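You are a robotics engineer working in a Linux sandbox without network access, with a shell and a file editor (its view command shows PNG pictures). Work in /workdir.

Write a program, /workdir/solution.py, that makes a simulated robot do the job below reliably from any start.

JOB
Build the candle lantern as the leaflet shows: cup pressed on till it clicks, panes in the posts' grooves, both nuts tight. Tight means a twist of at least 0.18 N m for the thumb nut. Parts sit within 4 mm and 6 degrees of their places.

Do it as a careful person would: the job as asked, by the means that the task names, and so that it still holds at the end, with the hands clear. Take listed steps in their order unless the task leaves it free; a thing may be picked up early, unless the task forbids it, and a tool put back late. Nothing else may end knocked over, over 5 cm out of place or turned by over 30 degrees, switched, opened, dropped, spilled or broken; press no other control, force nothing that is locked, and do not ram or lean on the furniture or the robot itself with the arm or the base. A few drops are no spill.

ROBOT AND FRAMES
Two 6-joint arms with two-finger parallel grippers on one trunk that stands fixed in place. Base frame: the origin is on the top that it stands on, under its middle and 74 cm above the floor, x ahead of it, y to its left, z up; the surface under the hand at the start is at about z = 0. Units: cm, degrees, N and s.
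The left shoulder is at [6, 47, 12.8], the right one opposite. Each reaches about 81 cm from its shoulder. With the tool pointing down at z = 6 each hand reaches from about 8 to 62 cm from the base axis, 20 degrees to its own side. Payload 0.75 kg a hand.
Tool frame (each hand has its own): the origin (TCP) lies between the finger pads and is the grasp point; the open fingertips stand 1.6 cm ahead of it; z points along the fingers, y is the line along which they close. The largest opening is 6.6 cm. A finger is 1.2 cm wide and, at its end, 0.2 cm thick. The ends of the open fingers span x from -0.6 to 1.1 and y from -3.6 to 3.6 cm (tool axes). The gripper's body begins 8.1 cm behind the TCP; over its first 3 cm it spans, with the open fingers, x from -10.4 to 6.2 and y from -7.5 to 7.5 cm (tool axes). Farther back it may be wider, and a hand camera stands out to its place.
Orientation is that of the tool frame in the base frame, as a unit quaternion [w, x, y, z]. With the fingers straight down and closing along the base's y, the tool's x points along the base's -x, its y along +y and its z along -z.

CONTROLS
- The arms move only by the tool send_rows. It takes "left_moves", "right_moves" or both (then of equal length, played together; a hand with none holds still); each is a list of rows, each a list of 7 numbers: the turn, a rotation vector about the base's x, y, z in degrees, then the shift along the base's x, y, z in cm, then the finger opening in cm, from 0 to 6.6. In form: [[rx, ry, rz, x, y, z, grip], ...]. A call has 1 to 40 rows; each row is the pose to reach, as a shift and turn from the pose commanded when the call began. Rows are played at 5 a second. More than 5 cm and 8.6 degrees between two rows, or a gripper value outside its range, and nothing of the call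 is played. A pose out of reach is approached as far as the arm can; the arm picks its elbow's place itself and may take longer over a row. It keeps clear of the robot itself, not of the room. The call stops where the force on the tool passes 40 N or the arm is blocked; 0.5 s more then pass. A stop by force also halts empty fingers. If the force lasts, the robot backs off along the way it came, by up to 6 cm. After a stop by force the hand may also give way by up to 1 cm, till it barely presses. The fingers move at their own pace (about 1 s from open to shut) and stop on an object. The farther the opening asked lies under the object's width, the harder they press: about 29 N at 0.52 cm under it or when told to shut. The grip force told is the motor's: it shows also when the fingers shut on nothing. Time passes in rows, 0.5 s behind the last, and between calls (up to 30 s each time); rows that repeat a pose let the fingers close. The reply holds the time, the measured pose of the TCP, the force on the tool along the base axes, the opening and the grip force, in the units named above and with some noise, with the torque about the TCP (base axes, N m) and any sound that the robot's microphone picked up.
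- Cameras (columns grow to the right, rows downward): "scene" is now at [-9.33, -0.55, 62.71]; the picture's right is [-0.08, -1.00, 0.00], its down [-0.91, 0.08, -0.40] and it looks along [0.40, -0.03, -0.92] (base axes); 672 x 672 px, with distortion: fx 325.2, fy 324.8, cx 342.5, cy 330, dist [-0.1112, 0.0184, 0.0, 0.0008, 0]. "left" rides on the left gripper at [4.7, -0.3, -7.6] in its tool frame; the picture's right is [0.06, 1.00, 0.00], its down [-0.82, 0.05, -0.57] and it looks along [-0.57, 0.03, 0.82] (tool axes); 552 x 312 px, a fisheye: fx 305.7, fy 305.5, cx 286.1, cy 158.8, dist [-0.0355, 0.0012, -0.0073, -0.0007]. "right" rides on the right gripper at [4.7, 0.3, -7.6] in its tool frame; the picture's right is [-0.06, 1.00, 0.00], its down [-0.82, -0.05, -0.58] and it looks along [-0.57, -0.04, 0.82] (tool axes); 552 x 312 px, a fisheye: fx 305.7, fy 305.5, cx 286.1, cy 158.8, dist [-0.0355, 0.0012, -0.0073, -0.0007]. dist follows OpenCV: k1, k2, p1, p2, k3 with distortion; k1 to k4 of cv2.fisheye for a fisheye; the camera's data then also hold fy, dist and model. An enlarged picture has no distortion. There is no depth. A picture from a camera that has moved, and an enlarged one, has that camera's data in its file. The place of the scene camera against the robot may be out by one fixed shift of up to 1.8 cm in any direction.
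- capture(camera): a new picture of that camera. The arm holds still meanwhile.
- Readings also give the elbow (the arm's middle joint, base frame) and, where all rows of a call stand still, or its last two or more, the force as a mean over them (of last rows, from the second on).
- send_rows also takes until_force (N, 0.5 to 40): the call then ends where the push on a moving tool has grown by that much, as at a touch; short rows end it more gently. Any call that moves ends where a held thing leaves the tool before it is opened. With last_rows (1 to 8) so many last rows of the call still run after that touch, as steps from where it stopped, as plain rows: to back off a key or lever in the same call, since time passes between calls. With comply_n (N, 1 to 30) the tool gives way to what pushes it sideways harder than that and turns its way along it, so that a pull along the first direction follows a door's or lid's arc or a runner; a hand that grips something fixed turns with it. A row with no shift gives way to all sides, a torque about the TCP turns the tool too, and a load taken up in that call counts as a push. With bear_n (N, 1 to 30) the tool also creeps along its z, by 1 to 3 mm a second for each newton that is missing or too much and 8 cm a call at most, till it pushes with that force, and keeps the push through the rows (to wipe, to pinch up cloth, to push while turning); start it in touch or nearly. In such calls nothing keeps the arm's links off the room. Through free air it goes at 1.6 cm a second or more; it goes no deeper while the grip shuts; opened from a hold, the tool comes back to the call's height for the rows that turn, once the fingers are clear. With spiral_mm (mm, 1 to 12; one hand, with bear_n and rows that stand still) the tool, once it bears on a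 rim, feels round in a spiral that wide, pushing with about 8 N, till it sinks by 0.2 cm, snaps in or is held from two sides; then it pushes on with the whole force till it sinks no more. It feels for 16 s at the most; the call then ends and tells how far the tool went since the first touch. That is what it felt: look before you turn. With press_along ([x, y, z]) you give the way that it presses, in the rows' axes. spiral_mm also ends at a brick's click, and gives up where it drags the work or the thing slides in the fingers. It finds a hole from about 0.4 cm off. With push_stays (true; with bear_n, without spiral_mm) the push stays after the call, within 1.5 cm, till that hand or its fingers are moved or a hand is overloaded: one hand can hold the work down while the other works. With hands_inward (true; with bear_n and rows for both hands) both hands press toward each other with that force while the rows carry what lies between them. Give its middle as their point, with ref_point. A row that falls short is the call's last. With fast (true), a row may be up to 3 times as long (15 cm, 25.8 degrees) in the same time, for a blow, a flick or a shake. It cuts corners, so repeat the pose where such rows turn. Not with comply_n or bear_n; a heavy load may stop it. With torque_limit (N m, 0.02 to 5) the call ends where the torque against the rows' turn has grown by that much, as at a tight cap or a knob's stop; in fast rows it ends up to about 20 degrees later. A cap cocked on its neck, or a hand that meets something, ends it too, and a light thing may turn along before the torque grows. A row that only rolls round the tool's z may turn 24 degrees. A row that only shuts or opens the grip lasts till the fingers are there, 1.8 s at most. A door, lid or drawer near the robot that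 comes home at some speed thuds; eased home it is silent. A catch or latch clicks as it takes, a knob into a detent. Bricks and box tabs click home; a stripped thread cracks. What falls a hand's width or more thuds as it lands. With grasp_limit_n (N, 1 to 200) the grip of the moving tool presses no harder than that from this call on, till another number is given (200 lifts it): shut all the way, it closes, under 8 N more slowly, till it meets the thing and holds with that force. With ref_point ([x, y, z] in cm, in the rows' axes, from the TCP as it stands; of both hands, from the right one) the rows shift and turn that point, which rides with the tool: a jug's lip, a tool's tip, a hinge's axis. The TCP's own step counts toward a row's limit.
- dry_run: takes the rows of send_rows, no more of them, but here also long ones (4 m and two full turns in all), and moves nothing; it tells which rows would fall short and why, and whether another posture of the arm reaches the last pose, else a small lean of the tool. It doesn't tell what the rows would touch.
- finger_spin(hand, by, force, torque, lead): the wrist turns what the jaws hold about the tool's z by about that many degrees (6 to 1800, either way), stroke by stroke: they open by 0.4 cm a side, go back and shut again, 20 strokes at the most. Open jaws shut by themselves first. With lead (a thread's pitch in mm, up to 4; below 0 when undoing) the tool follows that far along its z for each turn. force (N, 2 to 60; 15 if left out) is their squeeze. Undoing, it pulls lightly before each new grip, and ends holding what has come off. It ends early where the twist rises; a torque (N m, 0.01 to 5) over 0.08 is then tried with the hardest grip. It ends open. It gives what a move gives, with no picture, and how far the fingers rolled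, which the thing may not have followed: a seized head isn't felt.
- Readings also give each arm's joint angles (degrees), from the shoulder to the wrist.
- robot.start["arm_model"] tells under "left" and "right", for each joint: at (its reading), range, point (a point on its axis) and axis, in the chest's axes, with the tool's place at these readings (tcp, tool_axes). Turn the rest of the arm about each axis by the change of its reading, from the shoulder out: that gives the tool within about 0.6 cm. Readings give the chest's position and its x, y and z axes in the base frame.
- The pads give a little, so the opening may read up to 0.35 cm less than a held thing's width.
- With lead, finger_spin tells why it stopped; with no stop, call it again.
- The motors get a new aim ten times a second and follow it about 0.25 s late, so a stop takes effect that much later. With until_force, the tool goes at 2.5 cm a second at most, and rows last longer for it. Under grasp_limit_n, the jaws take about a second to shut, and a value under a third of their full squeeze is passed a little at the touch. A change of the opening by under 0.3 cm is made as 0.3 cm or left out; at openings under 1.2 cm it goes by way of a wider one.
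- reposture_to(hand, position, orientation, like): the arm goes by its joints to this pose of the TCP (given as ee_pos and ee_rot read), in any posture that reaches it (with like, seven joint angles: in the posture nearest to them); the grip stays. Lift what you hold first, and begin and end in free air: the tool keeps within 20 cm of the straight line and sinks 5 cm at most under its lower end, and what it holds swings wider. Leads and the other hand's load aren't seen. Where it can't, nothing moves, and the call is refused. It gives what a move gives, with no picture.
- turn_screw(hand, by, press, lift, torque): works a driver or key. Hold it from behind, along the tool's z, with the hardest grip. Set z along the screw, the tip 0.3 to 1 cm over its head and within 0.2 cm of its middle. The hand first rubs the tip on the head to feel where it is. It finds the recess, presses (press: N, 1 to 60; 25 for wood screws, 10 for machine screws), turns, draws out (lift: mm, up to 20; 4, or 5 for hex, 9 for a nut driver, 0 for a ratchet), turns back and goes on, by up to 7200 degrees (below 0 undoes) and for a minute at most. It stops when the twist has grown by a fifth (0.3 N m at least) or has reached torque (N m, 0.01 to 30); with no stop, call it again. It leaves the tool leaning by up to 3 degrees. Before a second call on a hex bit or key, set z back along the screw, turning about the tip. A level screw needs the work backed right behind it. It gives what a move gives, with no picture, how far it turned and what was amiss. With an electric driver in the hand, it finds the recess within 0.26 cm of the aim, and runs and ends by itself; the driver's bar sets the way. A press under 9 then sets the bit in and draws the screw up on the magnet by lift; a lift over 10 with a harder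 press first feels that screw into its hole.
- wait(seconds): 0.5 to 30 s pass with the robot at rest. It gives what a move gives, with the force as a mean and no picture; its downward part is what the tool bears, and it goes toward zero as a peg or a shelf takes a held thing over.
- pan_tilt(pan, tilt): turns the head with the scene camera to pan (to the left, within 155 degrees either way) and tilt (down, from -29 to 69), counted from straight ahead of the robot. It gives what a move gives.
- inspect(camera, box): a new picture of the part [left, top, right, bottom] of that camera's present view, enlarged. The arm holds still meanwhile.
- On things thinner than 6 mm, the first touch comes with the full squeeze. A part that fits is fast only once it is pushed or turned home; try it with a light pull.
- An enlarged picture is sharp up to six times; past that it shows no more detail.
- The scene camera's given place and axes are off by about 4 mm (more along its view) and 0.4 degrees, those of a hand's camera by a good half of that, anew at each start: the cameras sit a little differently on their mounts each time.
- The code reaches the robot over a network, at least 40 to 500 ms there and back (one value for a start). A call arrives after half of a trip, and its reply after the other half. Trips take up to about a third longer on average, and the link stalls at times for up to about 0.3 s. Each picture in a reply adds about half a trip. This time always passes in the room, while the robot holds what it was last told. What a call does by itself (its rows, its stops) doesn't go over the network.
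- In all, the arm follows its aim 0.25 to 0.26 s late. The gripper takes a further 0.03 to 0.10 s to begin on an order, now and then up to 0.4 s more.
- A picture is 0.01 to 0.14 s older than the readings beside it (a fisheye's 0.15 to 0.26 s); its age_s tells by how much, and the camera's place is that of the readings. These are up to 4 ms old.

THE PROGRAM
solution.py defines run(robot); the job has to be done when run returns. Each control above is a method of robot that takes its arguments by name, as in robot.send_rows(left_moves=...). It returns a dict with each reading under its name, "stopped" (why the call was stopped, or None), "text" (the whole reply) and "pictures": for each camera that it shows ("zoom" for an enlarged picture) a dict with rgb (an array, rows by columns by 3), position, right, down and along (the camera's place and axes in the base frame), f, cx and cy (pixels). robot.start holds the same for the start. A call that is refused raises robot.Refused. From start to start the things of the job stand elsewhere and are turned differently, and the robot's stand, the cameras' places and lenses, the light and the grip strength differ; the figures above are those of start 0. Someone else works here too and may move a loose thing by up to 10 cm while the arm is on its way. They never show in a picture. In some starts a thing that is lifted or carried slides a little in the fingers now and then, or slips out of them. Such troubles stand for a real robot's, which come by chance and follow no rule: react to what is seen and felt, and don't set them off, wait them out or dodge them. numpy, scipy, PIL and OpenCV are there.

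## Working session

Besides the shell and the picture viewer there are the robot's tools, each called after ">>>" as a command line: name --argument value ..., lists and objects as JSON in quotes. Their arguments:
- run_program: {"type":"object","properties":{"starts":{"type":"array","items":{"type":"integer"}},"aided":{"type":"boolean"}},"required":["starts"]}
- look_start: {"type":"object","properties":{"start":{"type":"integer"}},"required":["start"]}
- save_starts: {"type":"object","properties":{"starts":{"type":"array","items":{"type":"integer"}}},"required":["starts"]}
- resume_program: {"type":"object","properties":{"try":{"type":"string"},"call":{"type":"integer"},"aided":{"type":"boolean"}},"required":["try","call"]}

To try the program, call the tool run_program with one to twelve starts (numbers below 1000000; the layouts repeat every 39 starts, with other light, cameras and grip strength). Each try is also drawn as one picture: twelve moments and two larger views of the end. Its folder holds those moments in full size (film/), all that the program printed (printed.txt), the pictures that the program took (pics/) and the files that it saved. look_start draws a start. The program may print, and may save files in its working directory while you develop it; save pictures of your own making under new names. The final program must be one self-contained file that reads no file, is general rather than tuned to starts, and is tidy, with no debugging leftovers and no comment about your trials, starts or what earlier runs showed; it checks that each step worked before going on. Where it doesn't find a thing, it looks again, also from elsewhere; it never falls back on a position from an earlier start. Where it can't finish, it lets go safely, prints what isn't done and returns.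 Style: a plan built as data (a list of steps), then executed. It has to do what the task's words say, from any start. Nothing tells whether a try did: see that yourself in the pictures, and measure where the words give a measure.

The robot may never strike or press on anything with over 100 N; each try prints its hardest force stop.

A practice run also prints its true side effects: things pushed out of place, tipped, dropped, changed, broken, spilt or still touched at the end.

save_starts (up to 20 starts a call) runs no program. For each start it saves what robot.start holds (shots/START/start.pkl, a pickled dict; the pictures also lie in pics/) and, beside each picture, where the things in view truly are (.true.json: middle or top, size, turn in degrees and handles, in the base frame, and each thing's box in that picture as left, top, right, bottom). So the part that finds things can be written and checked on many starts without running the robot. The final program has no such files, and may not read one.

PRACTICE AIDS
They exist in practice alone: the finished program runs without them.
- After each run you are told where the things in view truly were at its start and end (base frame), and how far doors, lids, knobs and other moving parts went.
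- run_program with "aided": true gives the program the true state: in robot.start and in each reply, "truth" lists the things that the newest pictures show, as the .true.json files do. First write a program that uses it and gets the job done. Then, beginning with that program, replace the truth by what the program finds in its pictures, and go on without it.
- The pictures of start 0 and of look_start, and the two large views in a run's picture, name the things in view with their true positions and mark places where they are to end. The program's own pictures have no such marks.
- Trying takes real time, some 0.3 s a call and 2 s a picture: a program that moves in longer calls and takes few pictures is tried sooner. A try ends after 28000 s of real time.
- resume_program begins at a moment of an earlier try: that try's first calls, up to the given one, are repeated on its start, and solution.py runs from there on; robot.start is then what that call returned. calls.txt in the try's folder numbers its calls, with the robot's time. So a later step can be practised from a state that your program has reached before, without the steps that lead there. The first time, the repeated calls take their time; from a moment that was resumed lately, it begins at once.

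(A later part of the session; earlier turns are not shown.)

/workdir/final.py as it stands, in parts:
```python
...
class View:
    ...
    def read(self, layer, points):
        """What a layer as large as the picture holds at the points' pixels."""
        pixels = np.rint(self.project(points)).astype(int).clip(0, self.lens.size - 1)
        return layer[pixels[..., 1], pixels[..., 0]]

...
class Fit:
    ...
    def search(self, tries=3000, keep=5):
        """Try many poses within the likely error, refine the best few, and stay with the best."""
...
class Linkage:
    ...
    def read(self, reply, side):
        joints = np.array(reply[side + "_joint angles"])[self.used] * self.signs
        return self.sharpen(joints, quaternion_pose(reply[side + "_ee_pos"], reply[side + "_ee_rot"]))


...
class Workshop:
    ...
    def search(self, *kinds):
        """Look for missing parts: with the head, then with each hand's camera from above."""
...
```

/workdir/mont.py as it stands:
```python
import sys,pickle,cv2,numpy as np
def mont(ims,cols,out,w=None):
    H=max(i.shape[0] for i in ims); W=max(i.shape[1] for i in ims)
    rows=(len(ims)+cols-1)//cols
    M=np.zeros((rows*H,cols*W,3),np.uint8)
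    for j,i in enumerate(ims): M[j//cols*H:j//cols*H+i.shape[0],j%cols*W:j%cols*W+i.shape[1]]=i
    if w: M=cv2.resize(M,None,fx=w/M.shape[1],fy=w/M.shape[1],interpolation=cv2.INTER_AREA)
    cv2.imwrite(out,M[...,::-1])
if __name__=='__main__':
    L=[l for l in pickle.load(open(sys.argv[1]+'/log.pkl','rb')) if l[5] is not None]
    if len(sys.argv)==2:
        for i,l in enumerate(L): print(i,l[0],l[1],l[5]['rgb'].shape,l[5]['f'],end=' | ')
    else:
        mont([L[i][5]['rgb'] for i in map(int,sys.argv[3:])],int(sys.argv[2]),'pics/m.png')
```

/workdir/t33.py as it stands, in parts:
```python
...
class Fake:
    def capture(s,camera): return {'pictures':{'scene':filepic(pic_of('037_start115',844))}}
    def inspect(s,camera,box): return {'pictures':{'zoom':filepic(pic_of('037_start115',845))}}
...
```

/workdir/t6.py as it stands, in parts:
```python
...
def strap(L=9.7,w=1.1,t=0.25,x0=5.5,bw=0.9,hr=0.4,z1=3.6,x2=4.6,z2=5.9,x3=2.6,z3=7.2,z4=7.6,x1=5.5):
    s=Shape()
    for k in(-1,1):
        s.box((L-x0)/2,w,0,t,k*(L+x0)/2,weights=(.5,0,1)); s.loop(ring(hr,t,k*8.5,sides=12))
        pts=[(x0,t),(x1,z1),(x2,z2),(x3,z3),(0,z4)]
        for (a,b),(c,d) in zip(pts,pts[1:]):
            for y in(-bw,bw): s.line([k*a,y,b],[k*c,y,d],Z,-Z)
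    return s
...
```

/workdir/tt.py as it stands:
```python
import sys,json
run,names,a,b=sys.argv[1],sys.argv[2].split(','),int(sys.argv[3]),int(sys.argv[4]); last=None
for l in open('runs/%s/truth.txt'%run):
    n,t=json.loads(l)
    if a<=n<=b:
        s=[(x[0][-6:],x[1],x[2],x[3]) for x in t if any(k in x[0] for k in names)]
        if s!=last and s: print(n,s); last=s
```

```bash
cd /workdir && awk '/===== put the strap/{f=1} /===== set nut 2/{f=0} f' runs/072_start161/log.txt | cut -c1-250 | head -60; grep -h swung runs/072_*/log.txt | awk '{print $4}' | sort -n | tr '\n' ' '
```

```text
[704 1055s] ===== put the strap on  cpu 93 rss 230 02:13
[704 1055s] WAY strap right 1.3
[706 1061s] look r OK strap 0.91/55 | hand [-0.    0.   -0.01 -0.   -0.01  0.  ] | strap [0.08 0.05 0.   0.   0.   0.05] 0.1s
[708 1064s] look r OK strap 0.96/62 | hand [-0.    0.   -0.01 -0.01 -0.01 -0.  ] | strap [ 0.   -0.01  0.    0.    0.    0.01] 0.1s
[717 1078s] INHAND strap sunk -0.01 [-0.13  0.07 -0.12 -0.84  0.51  0.51] 0.71
[720 1081s] look r OK strap 0.72/285 base 0.80/134 frame 0.87/333 hood 0.88/382 | hand [ 0.01  0.01 -0.    0.09  0.03 -0.05] | strap [ 0.   -0.   -0.03 -0.16  0.02  0.03] | base [-0.   -0.   -0.    0.    0.   -0.04] 1.0s
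[725 1086s] look r OK strap 0.74/268 base 0.84/121 frame 0.88/298 hood 0.88/353 | hand [ 0.   -0.   -0.02  0.01  0.02 -0.02] | strap [ 0.01  0.01 -0.    0.   -0.06  0.03] | base [0.   0.   0.   0.   0.   0.01] 1.0s
[728 1092s] entry 2.1999999999999993 -0.0641254753891154 [-0.04  0.05  1.69 -0.2   0.04  0.09]
[730 1092s] swung 0.17 0.76 [ 0.1  -0.01 -0.01  0.    0.76  0.29]
[736 1101s] seated 0.25126116407630195 [-0.03  0.02  0.25  0.48  0.21  0.14]
[740 1104s] look r FAIL strap 0.17/330 base 0.80/149 frame 0.82/306 hood 0.84/338 | hand [0. 0. 0. 0. 0. 0.] | strap [0. 0. 0. 0. 0. 0.] | base [0. 0. 0. 0. 0. 0.] 1.0s
[740 1104s] look - OK base 0.79/149 frame 0.80/306 hood 0.84/337 cup 0.00/0 | hand  | base [-0.02  0.01 -0.   -0.   -0.    0.04] 0.7s
[740 1104s] look r FAIL strap 0.18/329 base 0.79/149 frame 0.82/306 hood 0.85/338 | hand [0. 0. 0. 0. 0. 0.] | strap [0. 0. 0. 0. 0. 0.] | base [0. 0. 0. 0. 0. 0.] 0.8s
[740 1104s] look - OK base 0.79/149 frame 0.80/306 hood 0.84/337 cup 0.00/0 | hand  | base [ 0.  0. -0. -0. -0.  0.] 0.5s
[740 1104s] PRINT put the strap on: the strap or the base is not where it should be
[744 1115s] still base 0.67 1.0 [ 0.02 -0.01]
[744 1115s] still post rack 0.88 1.0 [ 0.01 -0.03]
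[744 1115s] still pane rack 0.9 1.0 [ 0.   -0.04]
[744 1115s] still nut 0.89 1.0 [-0.04 -0.08]
[744 1115s] still nut 0.78 1.0 [-0.01 -0.02]
[744 1115s] DONE strap [-0.03  0.02  0.25  0.47  0.21  0.14]
[744 1115s] ===== set nut 1 on its rod  cpu 101 rss 233 02:15
[744 1115s] WAY nut 1 right 1.8
[746 1120s] look r OK nut 0.85/60 | hand [-0.    0.    0.06 -0.05 -0.04 -0.  ] | nut [ 0.    0.06 -0.    0.    0.   -0.  ] 0.1s
[753 1129s] look r OK nut 0.84/77 | hand [-0.01  0.    0.07 -0.06 -0.05 -0.  ] | nut [ 0.02 -0.02 -0.    0.    0.    0.  ] 0.1s
[763 1145s] INHAND nut sunk 0.08 [ 0.03 -0.02  0.07 -0.32  0.48 -0.07] 0.83
[766 1147s] look r OK nut 0.87/92 base 0.82/141 frame 0.77/351 hood 0.86/242 | hand [ 0.02 -0.02 -0.01 -0.01  0.03  0.  ] | nut [ 0.    0.   -0.02 -0.15  0.11  0.  ] | base [ 0.02 -0.02  0.    0.    0.   -0.04] 1.0s
[770 1151s] look r OK nut 0.86/91 base 0.81/134 frame 0.76/349 hood 0.86/243 | hand [ 0.01  0.01  0.    0.01  0.03 -0.  ] | nut [ 0.    0.   -0.01 -0.01  0.01  0.  ] | base [-0.   -0.    0.    0.    0.   -0.01] 1.0s
[774 1158s] entry 1.9199999999999993 0.002157760437690115 [ 0.02 -0.01  1.47 -0.03 -0.16  0.11]
[782 1169s] seated 0.555322443303028 [ 0.06  0.05  0.56  0.77 -0.21 -0.01]
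[786 1172s] look r OK nut 0.83/112 base 0.80/131 frame 0.75/355 hood 0.85/243 | hand [ 0.01  0.01 -0.    0.02  0.03 -0.  ] | nut [ 0.   -0.02  0.02  0.05  0.54 -0.01] | base [0.   0.   0.   0.   0.   0.02] 1.1s
[786 1172s] DONE nut 1 [ 0.06  0.03  0.58  0.82  0.33 -0.02]
0.01 0.01 0.01 0.02 0.02 0.02 0.02 0.02 0.02 0.02 0.02 0.03 0.03 0.03 0.03 0.03 0.03 0.03 0.03 0.04 0.04 0.04 0.04 0.04 0.04 0.04 0.04 0.04 0.05 0.05 0.05 0.05 0.05 0.05 0.05 0.05 0.05 0.05 0.05 0.05 0.05 0.06 0.06 0.06 0.06 0.06 0.06 0.06 0.06 0.07 0.07 0.08 0.09 0.09 0.1 0.1 0.1 0.11 0.11 0.12 0.14 0.15 0.17 0.17 0.17 0.18 0.2 0.25 0.31 
```

```bash
cd /workdir && python3 tt.py 072_start161 strap,frame 715 750; sed -n '/^725 /,/^741 /p' runs/072_start161/raw.txt | cut -c1-150; python3 - <<'EOF'
import cv2,numpy as np
ims=[cv2.imread('runs/072_start161/ov/%04d.jpg'%n) for n in (725,740)]
print([i.shape for i in ims])
cv2.imwrite('o.jpg',np.vstack([cv2.resize(i,(1300,int(i.shape[0]*1300/i.shape[1]))) for i in ims]))
EOF
```

```text
716 [(' frame', [16.2, -5.9, 16.0], 44.0, 0), ('handle', [16.1, -5.3, 26.2], -137.0, 1)]
719 [(' frame', [16.2, -5.9, 16.0], 44.0, 0), ('handle', [16.2, -6.0, 24.6], -136.0, 1)]
724 [(' frame', [16.2, -5.9, 16.0], 44.0, 0), ('handle', [16.0, -6.0, 23.2], -136.0, 1)]
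729 [(' frame', [16.2, -5.9, 16.0], 44.0, 0), ('handle', [16.1, -5.9, 22.2], -136.0, 1)]
739 [(' frame', [16.2, -5.9, 16.0], 44.0, 0), ('handle', [14.7, -4.3, 20.7], -111.0, 29)]
744 [(' frame', [16.2, -5.9, 16.0], 44.0, 0), ('handle', [14.7, -4.4, 20.7], -111.0, 29)]
[(672, 1344, 3), (672, 1344, 3)]
```

View /workdir/o.jpg

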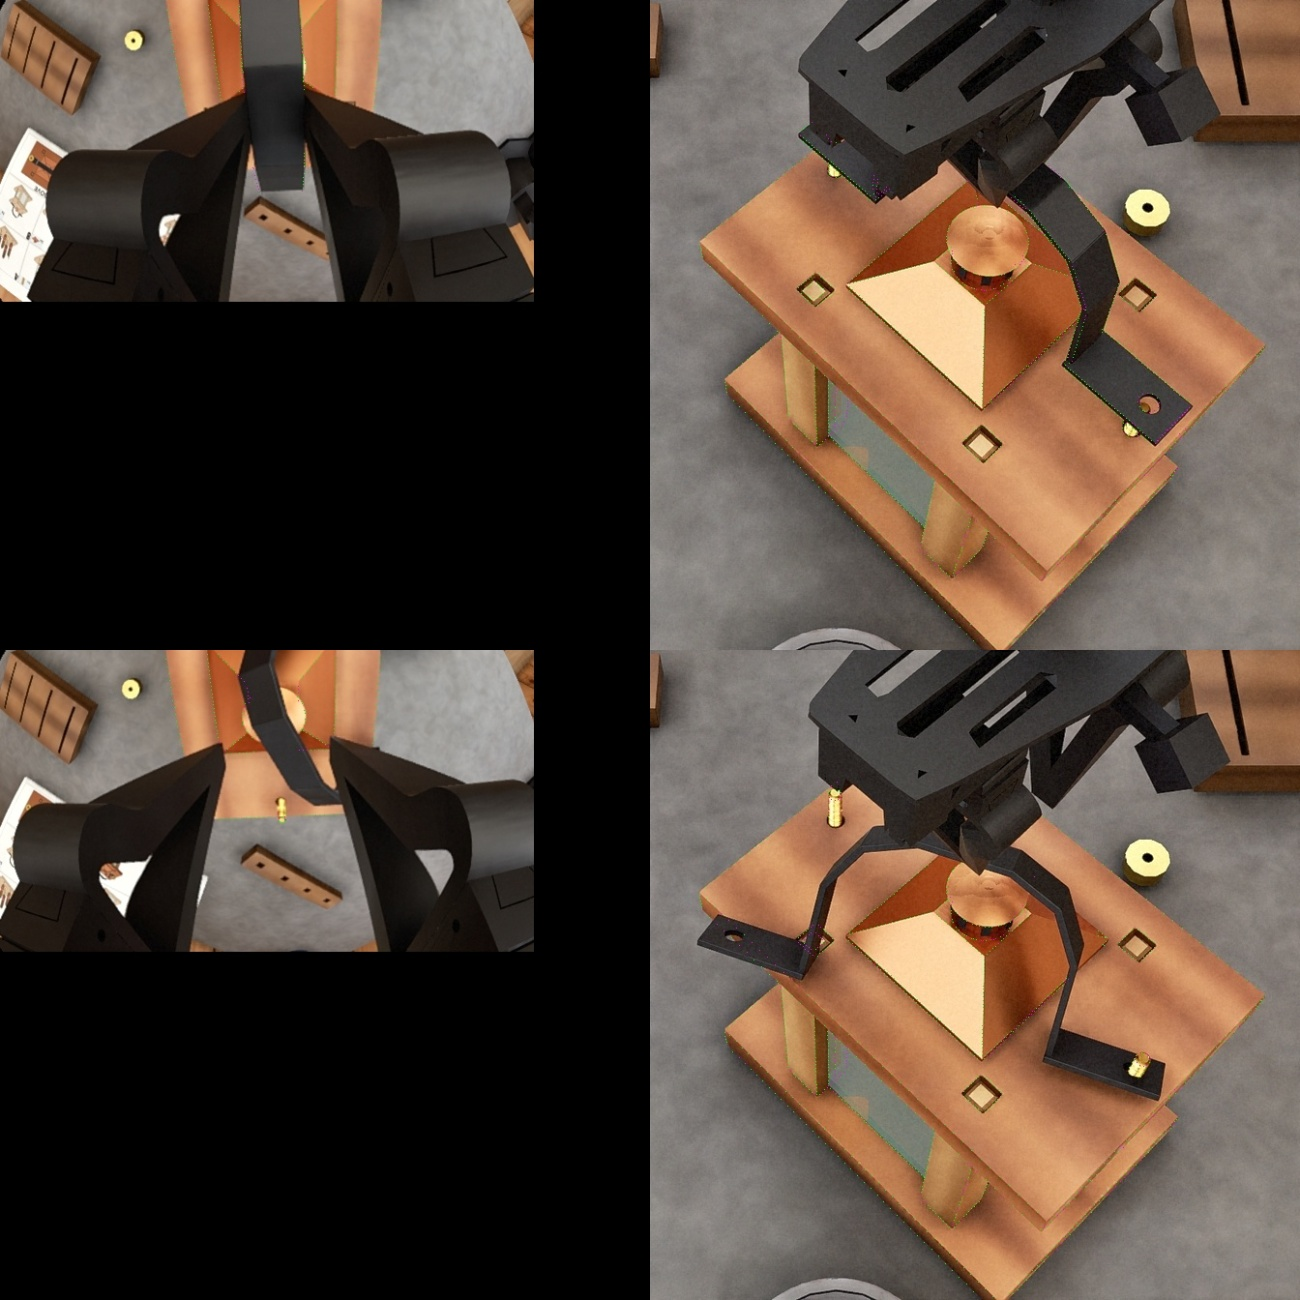

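```bash
cd /workdir && awk '$1>=722 && $1<=744' runs/072_start161/raw.txt | cut -c1-170; for r in runs/072_* runs/063_* runs/058_*; do awk '/===== put the strap/{f=1} /===== set nut 1/{f=0} f' $r/log.txt | grep -E "seated|swung" | cut -d']' -f2- | cut -c1-60 | tr '\n' ' '; echo $r; done; ls runs/072_start161/pics | grep -v json | awk -F_ '$1>760 && $1<800' | tr '\n' ' '; grep -n "def pic_of" -A12 dev.py
```

```text
722 1085.0 send_rows 4 r [15.81, -5.61, 27.46] 1.61 32.9 [-0.9, -0.4, 0.8] [-0.22, 0.03, -0.04] 0.0 1798856041
723 1086.4 send_rows 4 r [15.78, -5.53, 27.09] 1.61 32.7 [3.1, 13.7, 4.2] [-0.19, 0.03, -0.02] 0.0 1798856043
726 1089.1 send_rows 4 r [15.8, -5.52, 26.84] 1.61 32.7 [3.9, 14.3, 4.1] [-0.28, 0.09, -0.01] 0.0 1798856050
727 1090.5 send_rows 4 r [15.83, -5.5, 26.45] 1.61 33.3 [2.9, 13.9, 5.5] [-0.27, 0.08, -0.03] 0.0 1798856052
728 1091.8 send_rows 4 r [15.83, -5.47, 26.16] 1.61 32.8 [2.9, 14.4, 5.2] [-0.33, 0.05, -0.07] 0.0 1798856053
731 1093.8 send_rows 4 r [15.82, -5.59, 25.35] 1.61 33.2 [4.1, 13.6, 4.9] [-0.24, 0.05, -0.04] 0.0 1798856059
732 1095.2 send_rows 4 r [15.83, -5.56, 24.85] 1.61 32.8 [2.7, 13.9, 3.6] [-0.31, 0.09, -0.05] 0.0 1798856063
733 1096.6 send_rows 4 r [15.87, -5.55, 24.76] 1.61 32.8 [1.3, 8.1, 3.7] [-0.27, 0.11, -0.13] 0.0 1798856067
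734 1097.9 send_rows 4 r [15.9, -5.57, 24.68] 1.61 32.9 [2.8, 13.0, 6.0] [-0.4, 0.12, -0.07] 0.0 1798856071
735 1099.3 send_rows 4 r [15.86, -5.61, 24.74] 1.61 32.5 [3.7, 12.2, 6.6] [-0.42, 0.38, -0.01] 0.0 1798856076
736 1100.7 send_rows 4 r [15.87, -5.6, 24.73] 1.61 33.2 [2.8, 10.9, 7.3] [-0.46, 0.32, 0.04] 0.0 1798856081
737 1102.1 send_rows 4 r [15.89, -5.67, 24.58] 3.82 0.1 [-0.4, -3.8, -6.3] [0.3, -0.01, -0.02] 3.8 1798856088
738 1104.3 send_rows 7 r [15.79, -5.63, 27.21] 3.82 0.1 [-1.2, -8.6, -4.5] [0.19, 0.05, 0.05] 3.8 1798856098
741 1108.8 send_rows 4 l [26.67, 47.2, 39.09] 6.59 0.1 [-1.2, -0.2, -1.6] [0.02, -0.19, 0.03] 6.6 1798856110
742 1110.2 send_rows 4 r [15.7, -5.59, 27.24] 4.83 0.0 [1.2, 3.9, 2.1] [-0.17, -0.04, -0.04] 4.82 1798856111
743 1115.4 send_rows 23 r [27.21, -46.91, 38.68] 4.83 0.1 [6.7, 0.5, 5.7] [0.0, -0.3, 0.0] 4.82 1798856115
 swung 0.09 0.72 [-0.    0.    0.03 -0.05  0.32  0.09]  seated 0.12641708782407834 [ 0.08  0.    0.13  0.58 -0.2  - runs/072_start152
 swung 0.18 0.74 [ 0.05  0.06  0.07 -0.34  0.35 -0.3 ]  seated 0.1889497866017621 [ 0.05 -0.    0.19 -0.04 -0.03 -0 runs/072_start153
 swung 0.03 0.73 [ 0.02  0.   -0.    0.01 -0.12 -0.06]  seated 0.13080166211228816 [ 0.11  0.11  0.13  0.57 -0.35 - runs/072_start154
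 swung 0.25 0.71 [ 0.06  0.08  0.07 -0.55  0.86 -0.12]  seated 0.11136864259803192 [ 0.08  0.06  0.11  0.69  0.03 - runs/072_start155
 swung 0.03 0.74 [ 0.02 -0.    0.01  0.05  0.02 -0.07]  seated 0.16758384631120082 [ 0.08  0.03  0.17  0.53 -0.01 - runs/072_start156
 swung 0.17 0.69 [ 0.02  0.03  0.   -0.37  0.88  0.01]  seated 0.0775171804760092 [ 0.16  0.05  0.08  0.66 -0.26 -0 runs/072_start157
 swung 0.1 0.78 [-0.03  0.    0.06  0.   -0.17 -0.08]  seated 0.23620837836389585 [ 0.06  0.04  0.24  0.51 -0.07 - runs/072_start158
 swung 0.14 0.66 [ 0.04  0.05  0.   -0.35  0.61 -0.15]  seated 0.10637212275670083 [ 0.07  0.08  0.11  0.62 -0.43 - runs/072_start159
 swung 0.2 0.72 [-0.08  0.16 -0.06 -1.3   0.04  0.11]  seated 0.018991558996736324 [ 0.2  -0.02  0.02  0.56 -0.25  runs/072_start160
 swung 0.17 0.76 [ 0.1  -0.01 -0.01  0.    0.76  0.29]  seated 0.25126116407630195 [-0.03  0.02  0.25  0.48  0.21   runs/072_start161
 swung 0.06 0.72 [ 0.04 -0.01 -0.01  0.12  0.17  0.01]  seated 0.296880581048908 [-0.01 -0.    0.3   0.62 -0.01 -0. runs/072_start162
runs/072_start163
 seated 0.0737546052285808 [ 0.12  0.08  0.07  0.53 -0.66  0 runs/063_start140
 seated -0.4199945836914395 [ 0.41 -0.06 -0.42  0.41 -0.3  - runs/063_start141
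 seated 0.06263779947897918 [ 0.11  0.1   0.06  0.48 -0.19 - runs/063_start142
 seated 0.07034305507439031 [ 0.04  0.13  0.07  0.3   0.07 - runs/063_start143
runs/063_start144
runs/063_start145
 seated 0.1815037882867948 [ 0.09  0.06  0.18  0.59 -0.34 -0 runs/063_start146
 seated 0.11738337425108514 [ 0.09 -0.04  0.12  0.25 -0.28 - runs/063_start147
runs/063_start148
runs/063_start149
 seated 0.22913671926045043 [ 0.16 -0.12  0.23  0.43 -0.24 - runs/063_start150
runs/063_start151
runs/058_start101
 seated 0.02257577377310016 [ 0.15  0.08  0.02  0.34 -0.34   runs/058_start102
 seated 0.3077994940997236 [ 0.07 -0.03  0.31  0.36 -0.01 -0 runs/058_start103
 seated -0.041498123181972324 [-0.01 -0.06 -0.04 -0.15 -0.11 runs/058_start105
 seated 0.18823835701857805 [ 0.12 -0.01  0.19  0.47 -0.21 - runs/058_start106
 seated -0.1477810960464353 [-0.07  0.1  -0.15  0.15 -0.12 - runs/058_start107
 seated 0.09693625694914731 [ 0.03  0.03  0.1  -0.09  0.07 - runs/058_start108
 seated 0.16236076878541683 [ 0.15 -0.    0.16  0.55 -0.29 - runs/058_start109
 seated -0.02957442384031095 [ 0.13  0.08 -0.03  0.93 -0.1   runs/058_start112
 seated 0.09331894031008192 [ 0.09  0.07  0.09  0.56 -0.03 - runs/058_start113
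 seated -0.03771201751506792 [ 0.08  0.   -0.04  0.59 -0.27  runs/058_start114
 seated 0.2284951158972085 [ 0.02  0.03  0.23  0.49 -0.16 -0 runs/058_start116
762_right.png 770_right.png 771_zoom.png 773_right.png 774_zoom.png 778_right.png 779_zoom.png 783_right.png 784_zoom.png 794_right.png 795_zoom.png 799_scene.png 26:def pic_of(run,n):
27-    calls=[int(l.split()[0]) for l in open('/workdir/runs/%s/calls.txt'%run) if l.split()[-1] in('capture','inspect')]
28-    files=sorted((f for f in glob.glob('/workdir/runs/%s/pics/*.json'%run) if '.true' not in f),key=lambda f:int(f.split('/')[-1].split('_')[0]))
29-    return files[len(files)-len(calls)+calls.index(n)][:-5]
30-
31-def spy(*a): pass
32-def fmt(T): return '(%.2f %.2f %.2f y%.1f l%.1f)'%(*T[:3,3],yaw_of(T),lean_of(T))
33-GIVEN=[]
34-_fallen=Part.fallen
35-Part.fallen=lambda s: _fallen(s) and s not in GIVEN
```

```bash
cd /workdir && cat > solution.py <<'EOF'
def run(robot):
    def show(tag):
        r=robot.inspect(camera="scene", box=[270,280,450,460])
        robot.capture(camera="right")
        print(tag,[(t['centre'],t['yaw'],t['tilt']) for t in r['truth'] if 'strap' in t['name']])
    print(robot.start["text"][:400])
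    show('start')
    for k in range(3):
        r=robot.send_rows(right_moves=[[0,0,0,0,0,1.0,3.8]]*2); print(r['right_ee_pos'],r['right_ft_force']); show(k)
EOF
```

```text
(no output)
```

>>> resume_program --try "072_start161" --call 737 --aided true

```text
start 161: the program ran to its end; ended at 1106 s after 11 calls; force stops 0; side effects: none; picture: runs/073_start161/film.png
truly, at the start (base frame, cm): lantern base middle [31.1, -0.7, 9.5], turned -163.0 degrees; beeswax candle middle [14.0, -1.1, 3.5], turned 154.0 degrees; corner post middle [42.5, 30.4, 8.5], turned -90.0 degrees; glass pane middle [40.5, -24.4, 7.0], turned 0.0 degrees; corner post middle [42.5, 24.8, 8.5], turned 0.0 degrees; glass pane middle [40.5, -29.4, 7.0], turned 0.0 degrees; corner post middle [42.5, 19.2, 8.5], turned -90.0 degrees; glass pane middle [40.5, -34.6, 7.0], turned 0.0 degrees; corner post middle [42.5, 13.6, 8.5], turned 180.0 degrees; glass pane middle [40.5, -39.4, 7.0], turned 0.0 degrees; top frame middle [13.7, 26.9, 0.8], turned -157.0 degrees; copper hood middle [24.9, -26.6, 2.8], turned 123.0 degrees; strap handle middle [29.8, -45.3, 3.8], turned -92.0 degrees; candle cup middle [12.7, -19.2, 1.7], turned 74.0 degrees; thumb nut middle [24.4, -13.4, 0.8], turned 17.0 degrees; thumb nut middle [43.1, -49.9, 0.8], turned 27.0 degrees
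truly, at the end (base frame, cm): lantern base middle [16.1, -5.9, 9.5], turned -136.0 degrees; corner post middle [23.0, -6.0, 8.7], turned 134.0 degrees; corner post middle [16.0, -12.7, 8.7], turned 44.0 degrees; corner post middle [9.4, -5.8, 8.7], turned -46.0 degrees; glass pane middle [12.8, -2.4, 8.7], turned 44.0 degrees; corner post middle [16.3, 0.9, 8.7], turned -136.0 degrees; top frame middle [16.2, -5.9, 16.0], turned 44.0 degrees; copper hood middle [16.3, -6.0, 18.8], turned 134.0 degrees; strap handle middle [15.3, -4.7, 20.7], turned -115.0 degrees; thumb nut middle [29.7, -18.2, 0.8], turned 15.0 degrees; thumb nut middle [43.1, -49.9, 0.8], turned 27.0 degrees
t: 1102.1
left_ee_pos: [26.66, 47.19, 39.12]
left_ee_rot: [0.02, -0.003, 1.0, 0.007]
left_ft_force: [0.4, -0.4, -0.5]
left_mean force: [0.13, -0.3, 0.19]
left_moment: [0.0, 0.0, -0.01]
left_grip_width: 5.85
left_grip_force: 0.0
left_joint angles: [0.3, -21.4, 0.0, 78.7, -1.0, 120.4, 0.0]
left_elbow: [0.61, 47.0, 42.9]
right_ee_pos: [15.9, -5.66, 24.6]
right_ee_rot: [0.008, -0.404, 0.915, 0.006]
ri
start [([15.7, -5.6, 20.8], -136.0, 7)]
[15.89, -5.73, 25.88] [-1.8, -8.4, -7.1]
0 [([15.7, -5.6, 22.1], -136.0, 7)]
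[15.84, -5.8, 27.24] [-2.7, -10.6, -7.8]
1 [([15.3, -4.7, 20.7], -115.0, 30)]
[15.8, -5.8, 28.17] [-1.9, -9.9, -7.3]
2 [([15.3, -4.7, 20.7], -115.0, 30)]
```

```bash
cd /workdir && python3 - <<'EOF'
import cv2,glob,numpy as np
z=sorted(glob.glob('runs/073_start161/pics/*zoom.png'))[-4:-1]; r=sorted(glob.glob('runs/073_start161/pics/*right.png'))[-4:-1]
print(z,r)
top=np.hstack([cv2.resize(cv2.imread(f),(552,552)) for f in z]); bot=np.hstack([cv2.imread(f) for f in r])
cv2.imwrite('o.jpg',np.vstack([top,bot]))
EOF
```

```text
['runs/073_start161/pics/795_zoom.png', 'runs/073_start161/pics/798_zoom.png', 'runs/073_start161/pics/801_zoom.png'] ['runs/073_start161/pics/796_right.png', 'runs/073_start161/pics/799_right.png', 'runs/073_start161/pics/802_right.png']
```

View /workdir/o.jpg

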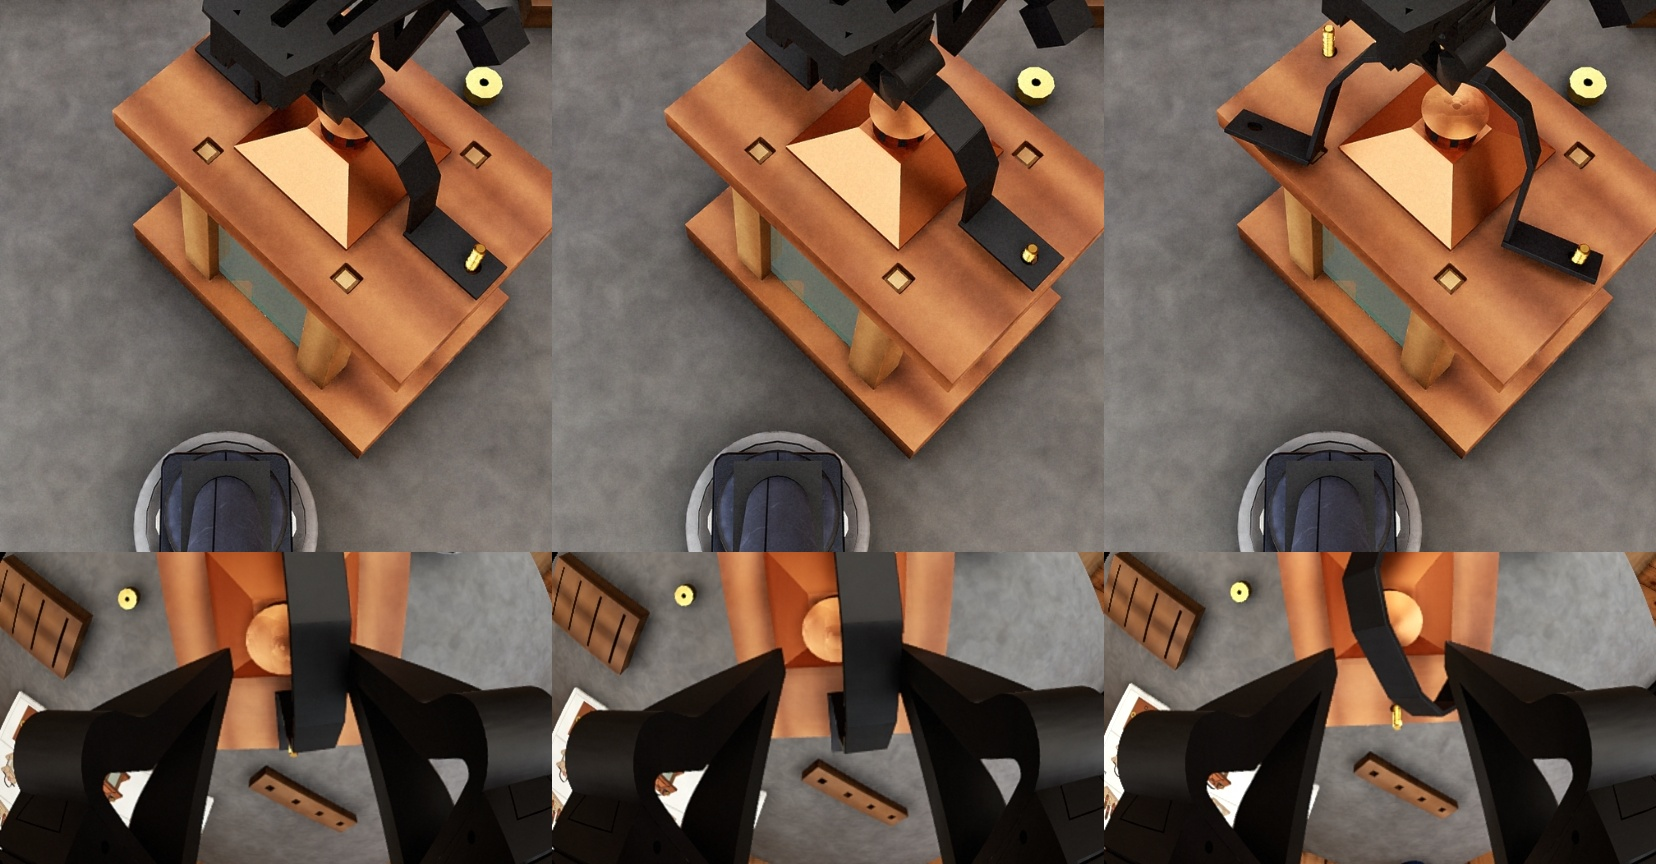

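```bash
cd /workdir && python3 - <<'EOF'
import glob,re
for r in sorted(glob.glob('runs/072_*')+glob.glob('runs/063_*')+glob.glob('runs/058_*')):
    L=open(r+'/log.txt').read()
    m=re.search(r'\[(\d+) \d+s\] ===== put the strap.*?\[(\d+) \d+s\] ===== set nut 1',L,re.S)
    if not m: continue
    a,b=int(m[1]),int(m[2]); ws=[]
    for l in open(r+'/raw.txt'):
        n=int(l.split()[0])
        q=re.search(r'\] ([\d.]+) ([\d.]+) \[',l)
        if a<n<=b and q and float(q[2])>5: ws.append((float(q[1]),float(q[2])))
    print(r[5:],[w for w,_ in ws][:1],[w for w,_ in ws][-6:],ws[-1][1], re.findall(r'INHAND strap sunk (\S+)',m[0]))
EOF
grep -n "grasp_limit" src/*.py
```

```text
058_start102 [1.51] [1.51, 1.51, 1.51, 1.51, 1.51, 1.51] 32.7 ['-0.15']
058_start103 [1.54] [1.54, 1.54, 1.54, 1.54, 1.54, 1.54] 32.1 ['-0.04']
058_start105 [1.53] [1.5, 1.47, 1.47, 1.47, 1.47, 1.47] 32.5 ['-0.28']
058_start106 [1.57] [1.57, 1.57, 1.57, 1.54, 1.54, 1.54] 33.1 ['-0.14']
058_start107 [1.57] [1.54, 1.54, 1.47, 1.47, 1.47, 1.47] 33.1 ['-0.20']
058_start108 [1.58] [1.62, 1.62, 1.62, 1.62, 1.58, 1.58] 32.7 ['0.02']
058_start109 [1.51] [1.51, 1.51, 1.51, 1.51, 1.51, 1.51] 26.6 ['-0.25']
058_start112 [1.57] [1.54, 1.54, 1.54, 1.54, 1.54, 1.54] 31.0 ['-0.20']
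058_start113 [1.56] [1.56, 1.56, 1.56, 1.56, 1.54, 1.54] 32.9 ['-0.18']
058_start114 [1.53] [1.51, 1.47, 1.47, 1.46, 1.46, 1.46] 32.7 ['-0.17']
058_start116 [1.56] [1.53, 1.53, 1.53, 1.53, 1.53, 1.53] 33.3 ['-0.18']
063_start140 [1.55] [1.6, 1.6, 1.6, 1.6, 1.6, 1.6] 32.9 ['0.02']
063_start141 [1.51] [1.43, 1.43, 1.43, 1.4, 1.4, 1.4] 33.1 ['-0.19']
063_start142 [1.53] [1.53, 1.53, 1.53, 1.53, 1.53, 1.53] 32.8 ['-0.15']
063_start143 [1.56] [1.54, 1.54, 1.54, 1.54, 1.54, 1.54] 32.9 ['-0.05']
063_start146 [1.58] [1.62, 1.62, 1.59, 1.59, 1.59, 1.59] 29.2 ['-0.07']
063_start147 [1.49] [1.49, 1.49, 1.49, 1.49, 1.49, 1.49] 29.4 ['-0.33']
063_start150 [1.57] [1.56, 1.56, 1.56, 1.56, 1.56, 1.55] 32.5 ['-0.11']
072_start152 [1.53] [1.53, 1.53, 1.53, 1.53, 1.53, 1.53] 32.9 ['-0.06']
072_start153 [1.51] [1.51, 1.51, 1.51, 1.51, 1.49, 1.49] 32.4 ['-0.23']
072_start154 [1.56] [1.56, 1.56, 1.56, 1.56, 1.56, 1.56] 32.8 ['-0.11']
072_start155 [1.54] [1.54, 1.54, 1.54, 1.54, 1.54, 1.54] 32.9 ['-0.24']
072_start156 [1.55] [1.55, 1.55, 1.55, 1.55, 1.55, 1.55] 27.4 ['-0.22']
072_start157 [1.55] [1.55, 1.55, 1.55, 1.55, 1.55, 1.52] 32.5 ['-0.18']
072_start158 [1.56] [1.56, 1.56, 1.56, 1.56, 1.56, 1.56] 33.2 ['-0.20']
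072_start159 [1.54] [1.51, 1.51, 1.51, 1.51, 1.51, 1.51] 32.9 ['-0.17']
072_start160 [1.59] [1.56, 1.56, 1.56, 1.56, 1.56, 1.56] 33.7 ['-0.17']
072_start161 [1.61] [1.61, 1.61, 1.61, 1.61, 1.61, 1.61] 33.2 ['-0.01']
072_start162 [1.52] [1.52, 1.52, 1.52, 1.52, 1.52, 1.52] 28.2 ['-0.20']
src/k_move.py:214:        rig.grip([arm], 0.0, grasp_limit_n=1.5)
src/k_move.py:218:            rig.grip([arm], 0.0, grasp_limit_n=200)
```

```bash
cd /workdir && cat > solution.py <<'EOF'
import numpy as np
def run(robot):
    def tilt():
        r=robot.capture(camera="right")
        t=[t for t in r['truth'] if 'strap' in t['name']][0]
        return t['tilt'],t['centre']
    def rows(*rs,**k): return robot.send_rows(right_moves=[list(map(float,r)) for r in rs],**k)
    def still(o,n=4,**k): return rows(*[[0,0,0,0,0,0,o]]*n,**k)
    ways={'regrip':lambda:(still(0,6,grasp_limit_n=4),still(3.8,grasp_limit_n=200)),
          'roll':lambda:rows(*[[0,0,a,0,0,0,3.8] for a in (8,16,16,8,0,-8,-16,-16,-8,0,0,0)]),
          'wide':lambda:(still(6.6,6),still(3.8))}
    def unstick(order):
        out=[]
        for name in order:
            ways[name](); t=tilt(); out.append((name,t[0]))
            if t[0]<3: break
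        return out
    print(tilt(), unstick(['wide','roll','regrip']))
    k=0
    for force in (200,12):
        r=rows([0,0,0,0,0,-0.5 if force==200 else -1.6,3.8],[0,0,0,0,0,-0.5 if force==200 else -1.6,3.8])
        for i in range(26):
            rows([0,0,0,0,0,0.06,3.8],[0,0,0,0,0,0.06,3.8])
            r=still(0,7,grasp_limit_n=force); still(3.8)
            t=tilt(); k+=t[0]>=3
            print(force,r['right_ee_pos'][2],r['right_grip_width'],r['right_grip_force'],t[0],unstick(['roll','regrip','wide'] if k%2 else ['regrip','roll','wide']) if t[0]>=3 else '')
EOF
```

```text
(no output)
```

>>> resume_program --try "072_start161" --call 737 --aided true

```text
start 161: the program ran to its end; ended at 1408 s after 214 calls; force stops 0; side effects: none; picture: runs/074_start161/film.png
truly, at the start (base frame, cm): lantern base middle [31.1, -0.7, 9.5], turned -163.0 degrees; beeswax candle middle [14.0, -1.1, 3.5], turned 154.0 degrees; corner post middle [42.5, 30.4, 8.5], turned -90.0 degrees; glass pane middle [40.5, -24.4, 7.0], turned 0.0 degrees; corner post middle [42.5, 24.8, 8.5], turned 0.0 degrees; glass pane middle [40.5, -29.4, 7.0], turned 0.0 degrees; corner post middle [42.5, 19.2, 8.5], turned -90.0 degrees; glass pane middle [40.5, -34.6, 7.0], turned 0.0 degrees; corner post middle [42.5, 13.6, 8.5], turned 180.0 degrees; glass pane middle [40.5, -39.4, 7.0], turned 0.0 degrees; top frame middle [13.7, 26.9, 0.8], turned -157.0 degrees; copper hood middle [24.9, -26.6, 2.8], turned 123.0 degrees; strap handle middle [29.8, -45.3, 3.8], turned -92.0 degrees; candle cup middle [12.7, -19.2, 1.7], turned 74.0 degrees; thumb nut middle [24.4, -13.4, 0.8], turned 17.0 degrees; thumb nut middle [43.1, -49.9, 0.8], turned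 27.0 degrees
truly, at the end (base frame, cm): lantern base middle [16.1, -5.9, 9.5], turned -136.0 degrees; corner post middle [23.0, -6.0, 8.7], turned 134.0 degrees; corner post middle [16.0, -12.7, 8.7], turned 44.0 degrees; glass pane middle [19.5, -9.3, 8.7], turned 44.0 degrees; corner post middle [9.4, -5.8, 8.7], turned -46.0 degrees; glass pane middle [12.8, -2.4, 8.7], turned 44.0 degrees; corner post middle [16.3, 0.9, 8.7], turned -136.0 degrees; glass pane middle [19.7, -2.6, 8.7], turned 134.0 degrees; top frame middle [16.2, -5.9, 16.0], turned 44.0 degrees; copper hood middle [16.3, -6.0, 18.8], turned 134.0 degrees; strap handle middle [16.1, -6.0, 20.6], turned -136.0 degrees; candle cup middle [16.1, -5.9, 3.9], turned 88.0 degrees; thumb nut middle [29.7, -18.2, 0.8], turned 15.0 degrees; thumb nut middle [43.1, -49.9, 0.8], turned 27.0 degrees
(7, [15.7, -5.6, 20.8]) [('wide', 0)]
200 24.47 1.6 32.7 0 
200 24.42 1.58 32.5 0 
200 24.43 1.56 33.3 0 
200 24.48 1.58 32.9 0 
200 24.56 1.6 32.7 0 
200 24.64 1.73 33.1 0 
200 24.87 1.73 32.8 0 
200 24.88 1.73 33.4 0 
200 24.92 1.73 33.4 0 
200 25.1 1.73 33.2 0 
200 25.05 1.73 33.4 0 
200 25.18 1.73 32.7 0 
200 25.21 1.73 32.7 0 
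200 25.45 1.73 33.0 0 
200 25.56 1.73 33.1 0 
200 25.59 1.73 33.0 0 
200 25.68 1.73 33.2 0 
200 25.71 1.73 32.4 0 
200 26.05 0.0 23.1 0 
200 25.98 0.0 25.9 0 
200 25.96 0.0 25.6 0 
200 25.98 0.0 26.3 0 
200 26.01 0.0 25.5 0 
200 26.03 0.0 25.6 0 
200 26.1 0.0 25.8 0 
200 26.22 0.0 25.8 0 
12 24.33 1.56 9.8 0 
12 24.36 1.56 10.3 0 
12 24.42 1.58 9.7 0 
12 24.47 1.58 9.7 0 
12 24.51 1.6 9.8 0 
12 24.65 1.79 10.4 0 
12 24.79 1.79 10.0 0 
12 24.95 1.79 9.6 0 
12 25.05 1.79 10.1 0 
12 25.29 1.79 9.6 0 
12 25.32 1.79 9.5 0 
12 25.34 1.79 10.0 0 
12 25.37 1.79 9.9 0 
12 25.44 1.79 9.4 0 
12 25.51 1.79 9.9 0 
12 25.51 1.79 10.0 0 
12 25.61 1.79 9.6 0 
12 25.63 1.79 10.0 0 
12 25.64 1.79 9.9 0 
12 25.66 1.79 9.9 0 
12 25.69 1.79 10.2 0 
12 25.77 1.79 9.7 0 
12 25.87 1.77 10.1 0 
12 25.97 0.0 10.2 0 
12 26.05 0.0 5.1 0 
12 26.1 0.0 6.5 0
```

```bash
cd /workdir && python3 tt.py 072_start163 post 380 600 | cut -c1-260 | tail -12; grep -n "=====" runs/072_start163/log.txt | cut -c1-70; awk '$1>=569 && $1<=592' runs/072_start163/raw.txt | cut -c1-130
```

```text
380 [('r post', [12.6, -12.2, 3.3], 32.0, 90), ('r post', [15.9, 0.8, 8.7], -137.0, 0), ('r post', [15.8, -12.8, 8.7], 44.0, 0), ('r post', [22.7, -6.1, 8.7], 135.0, 0)]
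394 [('r post', [12.6, -12.2, 3.3], 32.0, 90), ('r post', [15.9, 0.7, 8.7], -137.0, 1), ('r post', [15.8, -12.8, 8.7], 44.0, 0), ('r post', [22.6, -6.1, 8.7], 135.0, 1)]
420 [('r post', [12.6, -12.2, 3.3], 33.0, 90), ('r post', [15.9, 0.8, 8.7], -136.0, 0), ('r post', [15.8, -12.8, 8.7], 44.0, 0), ('r post', [22.7, -6.0, 8.7], 135.0, 0)]
453 [('r post', [12.6, -12.2, 3.3], 33.0, 90), ('r post', [15.9, 0.8, 8.7], -135.0, 0), ('r post', [15.8, -12.8, 8.7], 44.0, 0), ('r post', [22.7, -6.0, 8.7], 135.0, 0)]
475 [('r post', [12.6, -12.2, 3.3], 32.0, 90), ('r post', [16.0, 0.8, 8.7], -135.0, 0), ('r post', [15.8, -12.8, 8.7], 44.0, 0), ('r post', [22.7, -6.0, 8.7], 135.0, 0)]
533 [('r post', [12.6, -12.3, 3.3], 32.0, 90), ('r post', [16.0, 0.8, 8.7], -135.0, 0), ('r post', [15.8, -12.8, 8.7], 45.0, 0), ('r post', [22.7, -6.0, 8.7], 134.0, 0)]
591 [('r post', [12.5, -12.2, 3.3], 32.0, 90), ('r post', [16.0, 0.8, 8.7], -135.0, 0), ('r post', [16.0, -13.0, 8.7], 45.0, 3), ('r post', [22.8, -6.2, 8.7], 134.0, 2)]
1:[0 0s] ===== clear the view  cpu 1 rss 101 01:42
2:[5 6s] ===== find the parts  cpu 1 rss 144 01:42
32:[18 6s] ===== learn the arms' errors  cpu 8 rss 217 01:43
45:[43 78s] ===== find the hidden parts  cpu 11 rss 217 01:44
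46:[43 78s] ===== press the cup on  cpu 11 rss 217 01:44
79:[81 131s] ===== put the candle in  cpu 14 rss 217 01:46
92:[129 191s] ===== make room round the base  cpu 18 rss 217 01:47
93:[129 191s] ===== put post 1 in  cpu 18 rss 217 01:47
106:[166 250s] ===== put post 2 in  cpu 22 rss 217 01:48
119:[203 307s] ===== put post 3 in  cpu 26 rss 217 01:50
132:[236 352s] ===== put post 4 in  cpu 30 rss 217 01:51
145:[272 406s] ===== slide pane 1 in  cpu 35 rss 217 01:52
177:[421 636s] ===== slide pane 2 in  cpu 56 rss 217 01:59
191:[476 713s] ===== slide pane 3 in  cpu 63 rss 230 02:01
205:[534 791s] ===== slide pane 4 in  cpu 69 rss 230 02:04
569 842.4 send_rows 4 r [11.93, -9.39, 24.18] 0.2 32.8 [1.4, 8.4, 3.2] [-0.34, 0.01, 0.02] 0.0 1798855552
572 844.4 send_rows 4 r [11.93, -9.4, 23.39] 0.2 32.8 [0.2, 2.4, 4.4] [-0.27, 0.06, 0.01] 0.0 1798855561
573 845.8 send_rows 4 r [11.96, -9.34, 22.45] 0.2 32.9 [0.0, 1.1, 3.4] [-0.25, 0.08, 0.05] 0.0 1798855564
574 847.2 send_rows 4 r [11.95, -9.31, 21.47] 0.2 32.6 [-0.9, -1.9, -0.4] [0.15, -0.06, -0.04] 0.0 1798855568
575 848.6 send_rows 4 r [11.97, -9.27, 20.66] 0.2 33.3 [-0.6, -2.6, -0.3] [0.09, -0.02, -0.01] 0.0 1798855572
576 849.9 send_rows 4 r [12.0, -9.29, 19.89] 0.2 32.5 [0.7, -3.7, -1.3] [0.26, -0.05, -0.09] 0.0 1798855575
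577 851.3 send_rows 4 r [12.05, -9.2, 19.23] 0.2 33.4 [0.8, 1.4, 3.7] [-0.3, -0.03, 0.01] 0.0 1798855579
578 852.7 send_rows 4 r [12.01, -9.33, 18.54] 0.2 33.2 [2.5, 11.0, 2.5] [-0.26, 0.14, 0.04] 0.0 1798855583
579 854.0 send_rows 4 r [12.13, -9.44, 17.8] 0.2 33.0 [-0.9, 0.8, 3.8] [-0.29, 0.06, 0.04] 0.0 1798855586
580 855.4 send_rows 4 r [11.94, -9.48, 17.02] 0.2 33.2 [0.4, 0.7, 3.3] [-0.27, 0.03, 0.06] 0.0 1798855589
581 856.8 send_rows 4 r [11.96, -9.47, 16.1] 0.2 33.2 [1.2, 1.3, 3.0] [-0.24, 0.02, 0.09] 0.0 1798855594
582 858.2 send_rows 4 r [12.0, -9.36, 15.38] 0.2 33.5 [0.2, 1.0, 3.4] [-0.23, 0.01, 0.01] 0.0 1798855597
583 859.6 send_rows 4 r [12.04, -9.32, 14.74] 0.2 33.1 [0.0, 0.8, 4.2] [-0.24, 0.05, 0.06] 0.0 1798855601
584 861.1 send_rows 4 r [12.17, -9.23, 13.96] 0.2 32.9 [0.4, -1.0, 6.4] [-0.26, 0.0, 0.05] 0.0 1798855604
585 862.5 send_rows 4 r [12.41, -9.17, 13.91] 0.23 33.2 [0.6, 2.0, 17.9] [-0.48, 0.04, 0.01] 0.0 1798855608
586 863.8 send_rows 4 r [12.22, -9.34, 13.93] 0.2 33.3 [1.6, 7.0, 4.9] [0.19, 0.09, -0.02] 0.0 1798855613
587 865.2 send_rows 4 r [12.23, -9.31, 13.92] 0.2 33.5 [-0.8, -7.1, 4.3] [0.24, 0.12, -0.07] 0.0 1798855617
588 866.6 send_rows 4 r [12.27, -9.25, 13.94] 0.2 33.4 [-2.2, -7.8, 6.2] [0.18, -0.11, -0.11] 0.0 1798855621
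589 867.9 send_rows 4 r [12.42, -9.24, 13.69] 1.2 0.1 [2.0, 8.4, 1.3] [-0.25, 0.15, -0.02] 1.25 1798855624
590 870.7 send_rows 11 r [12.68, -9.61, 19.2] 1.2 0.1 [0.2, 0.3, -5.1] [0.27, 0.02, -0.01] 1.25 1798855626
```

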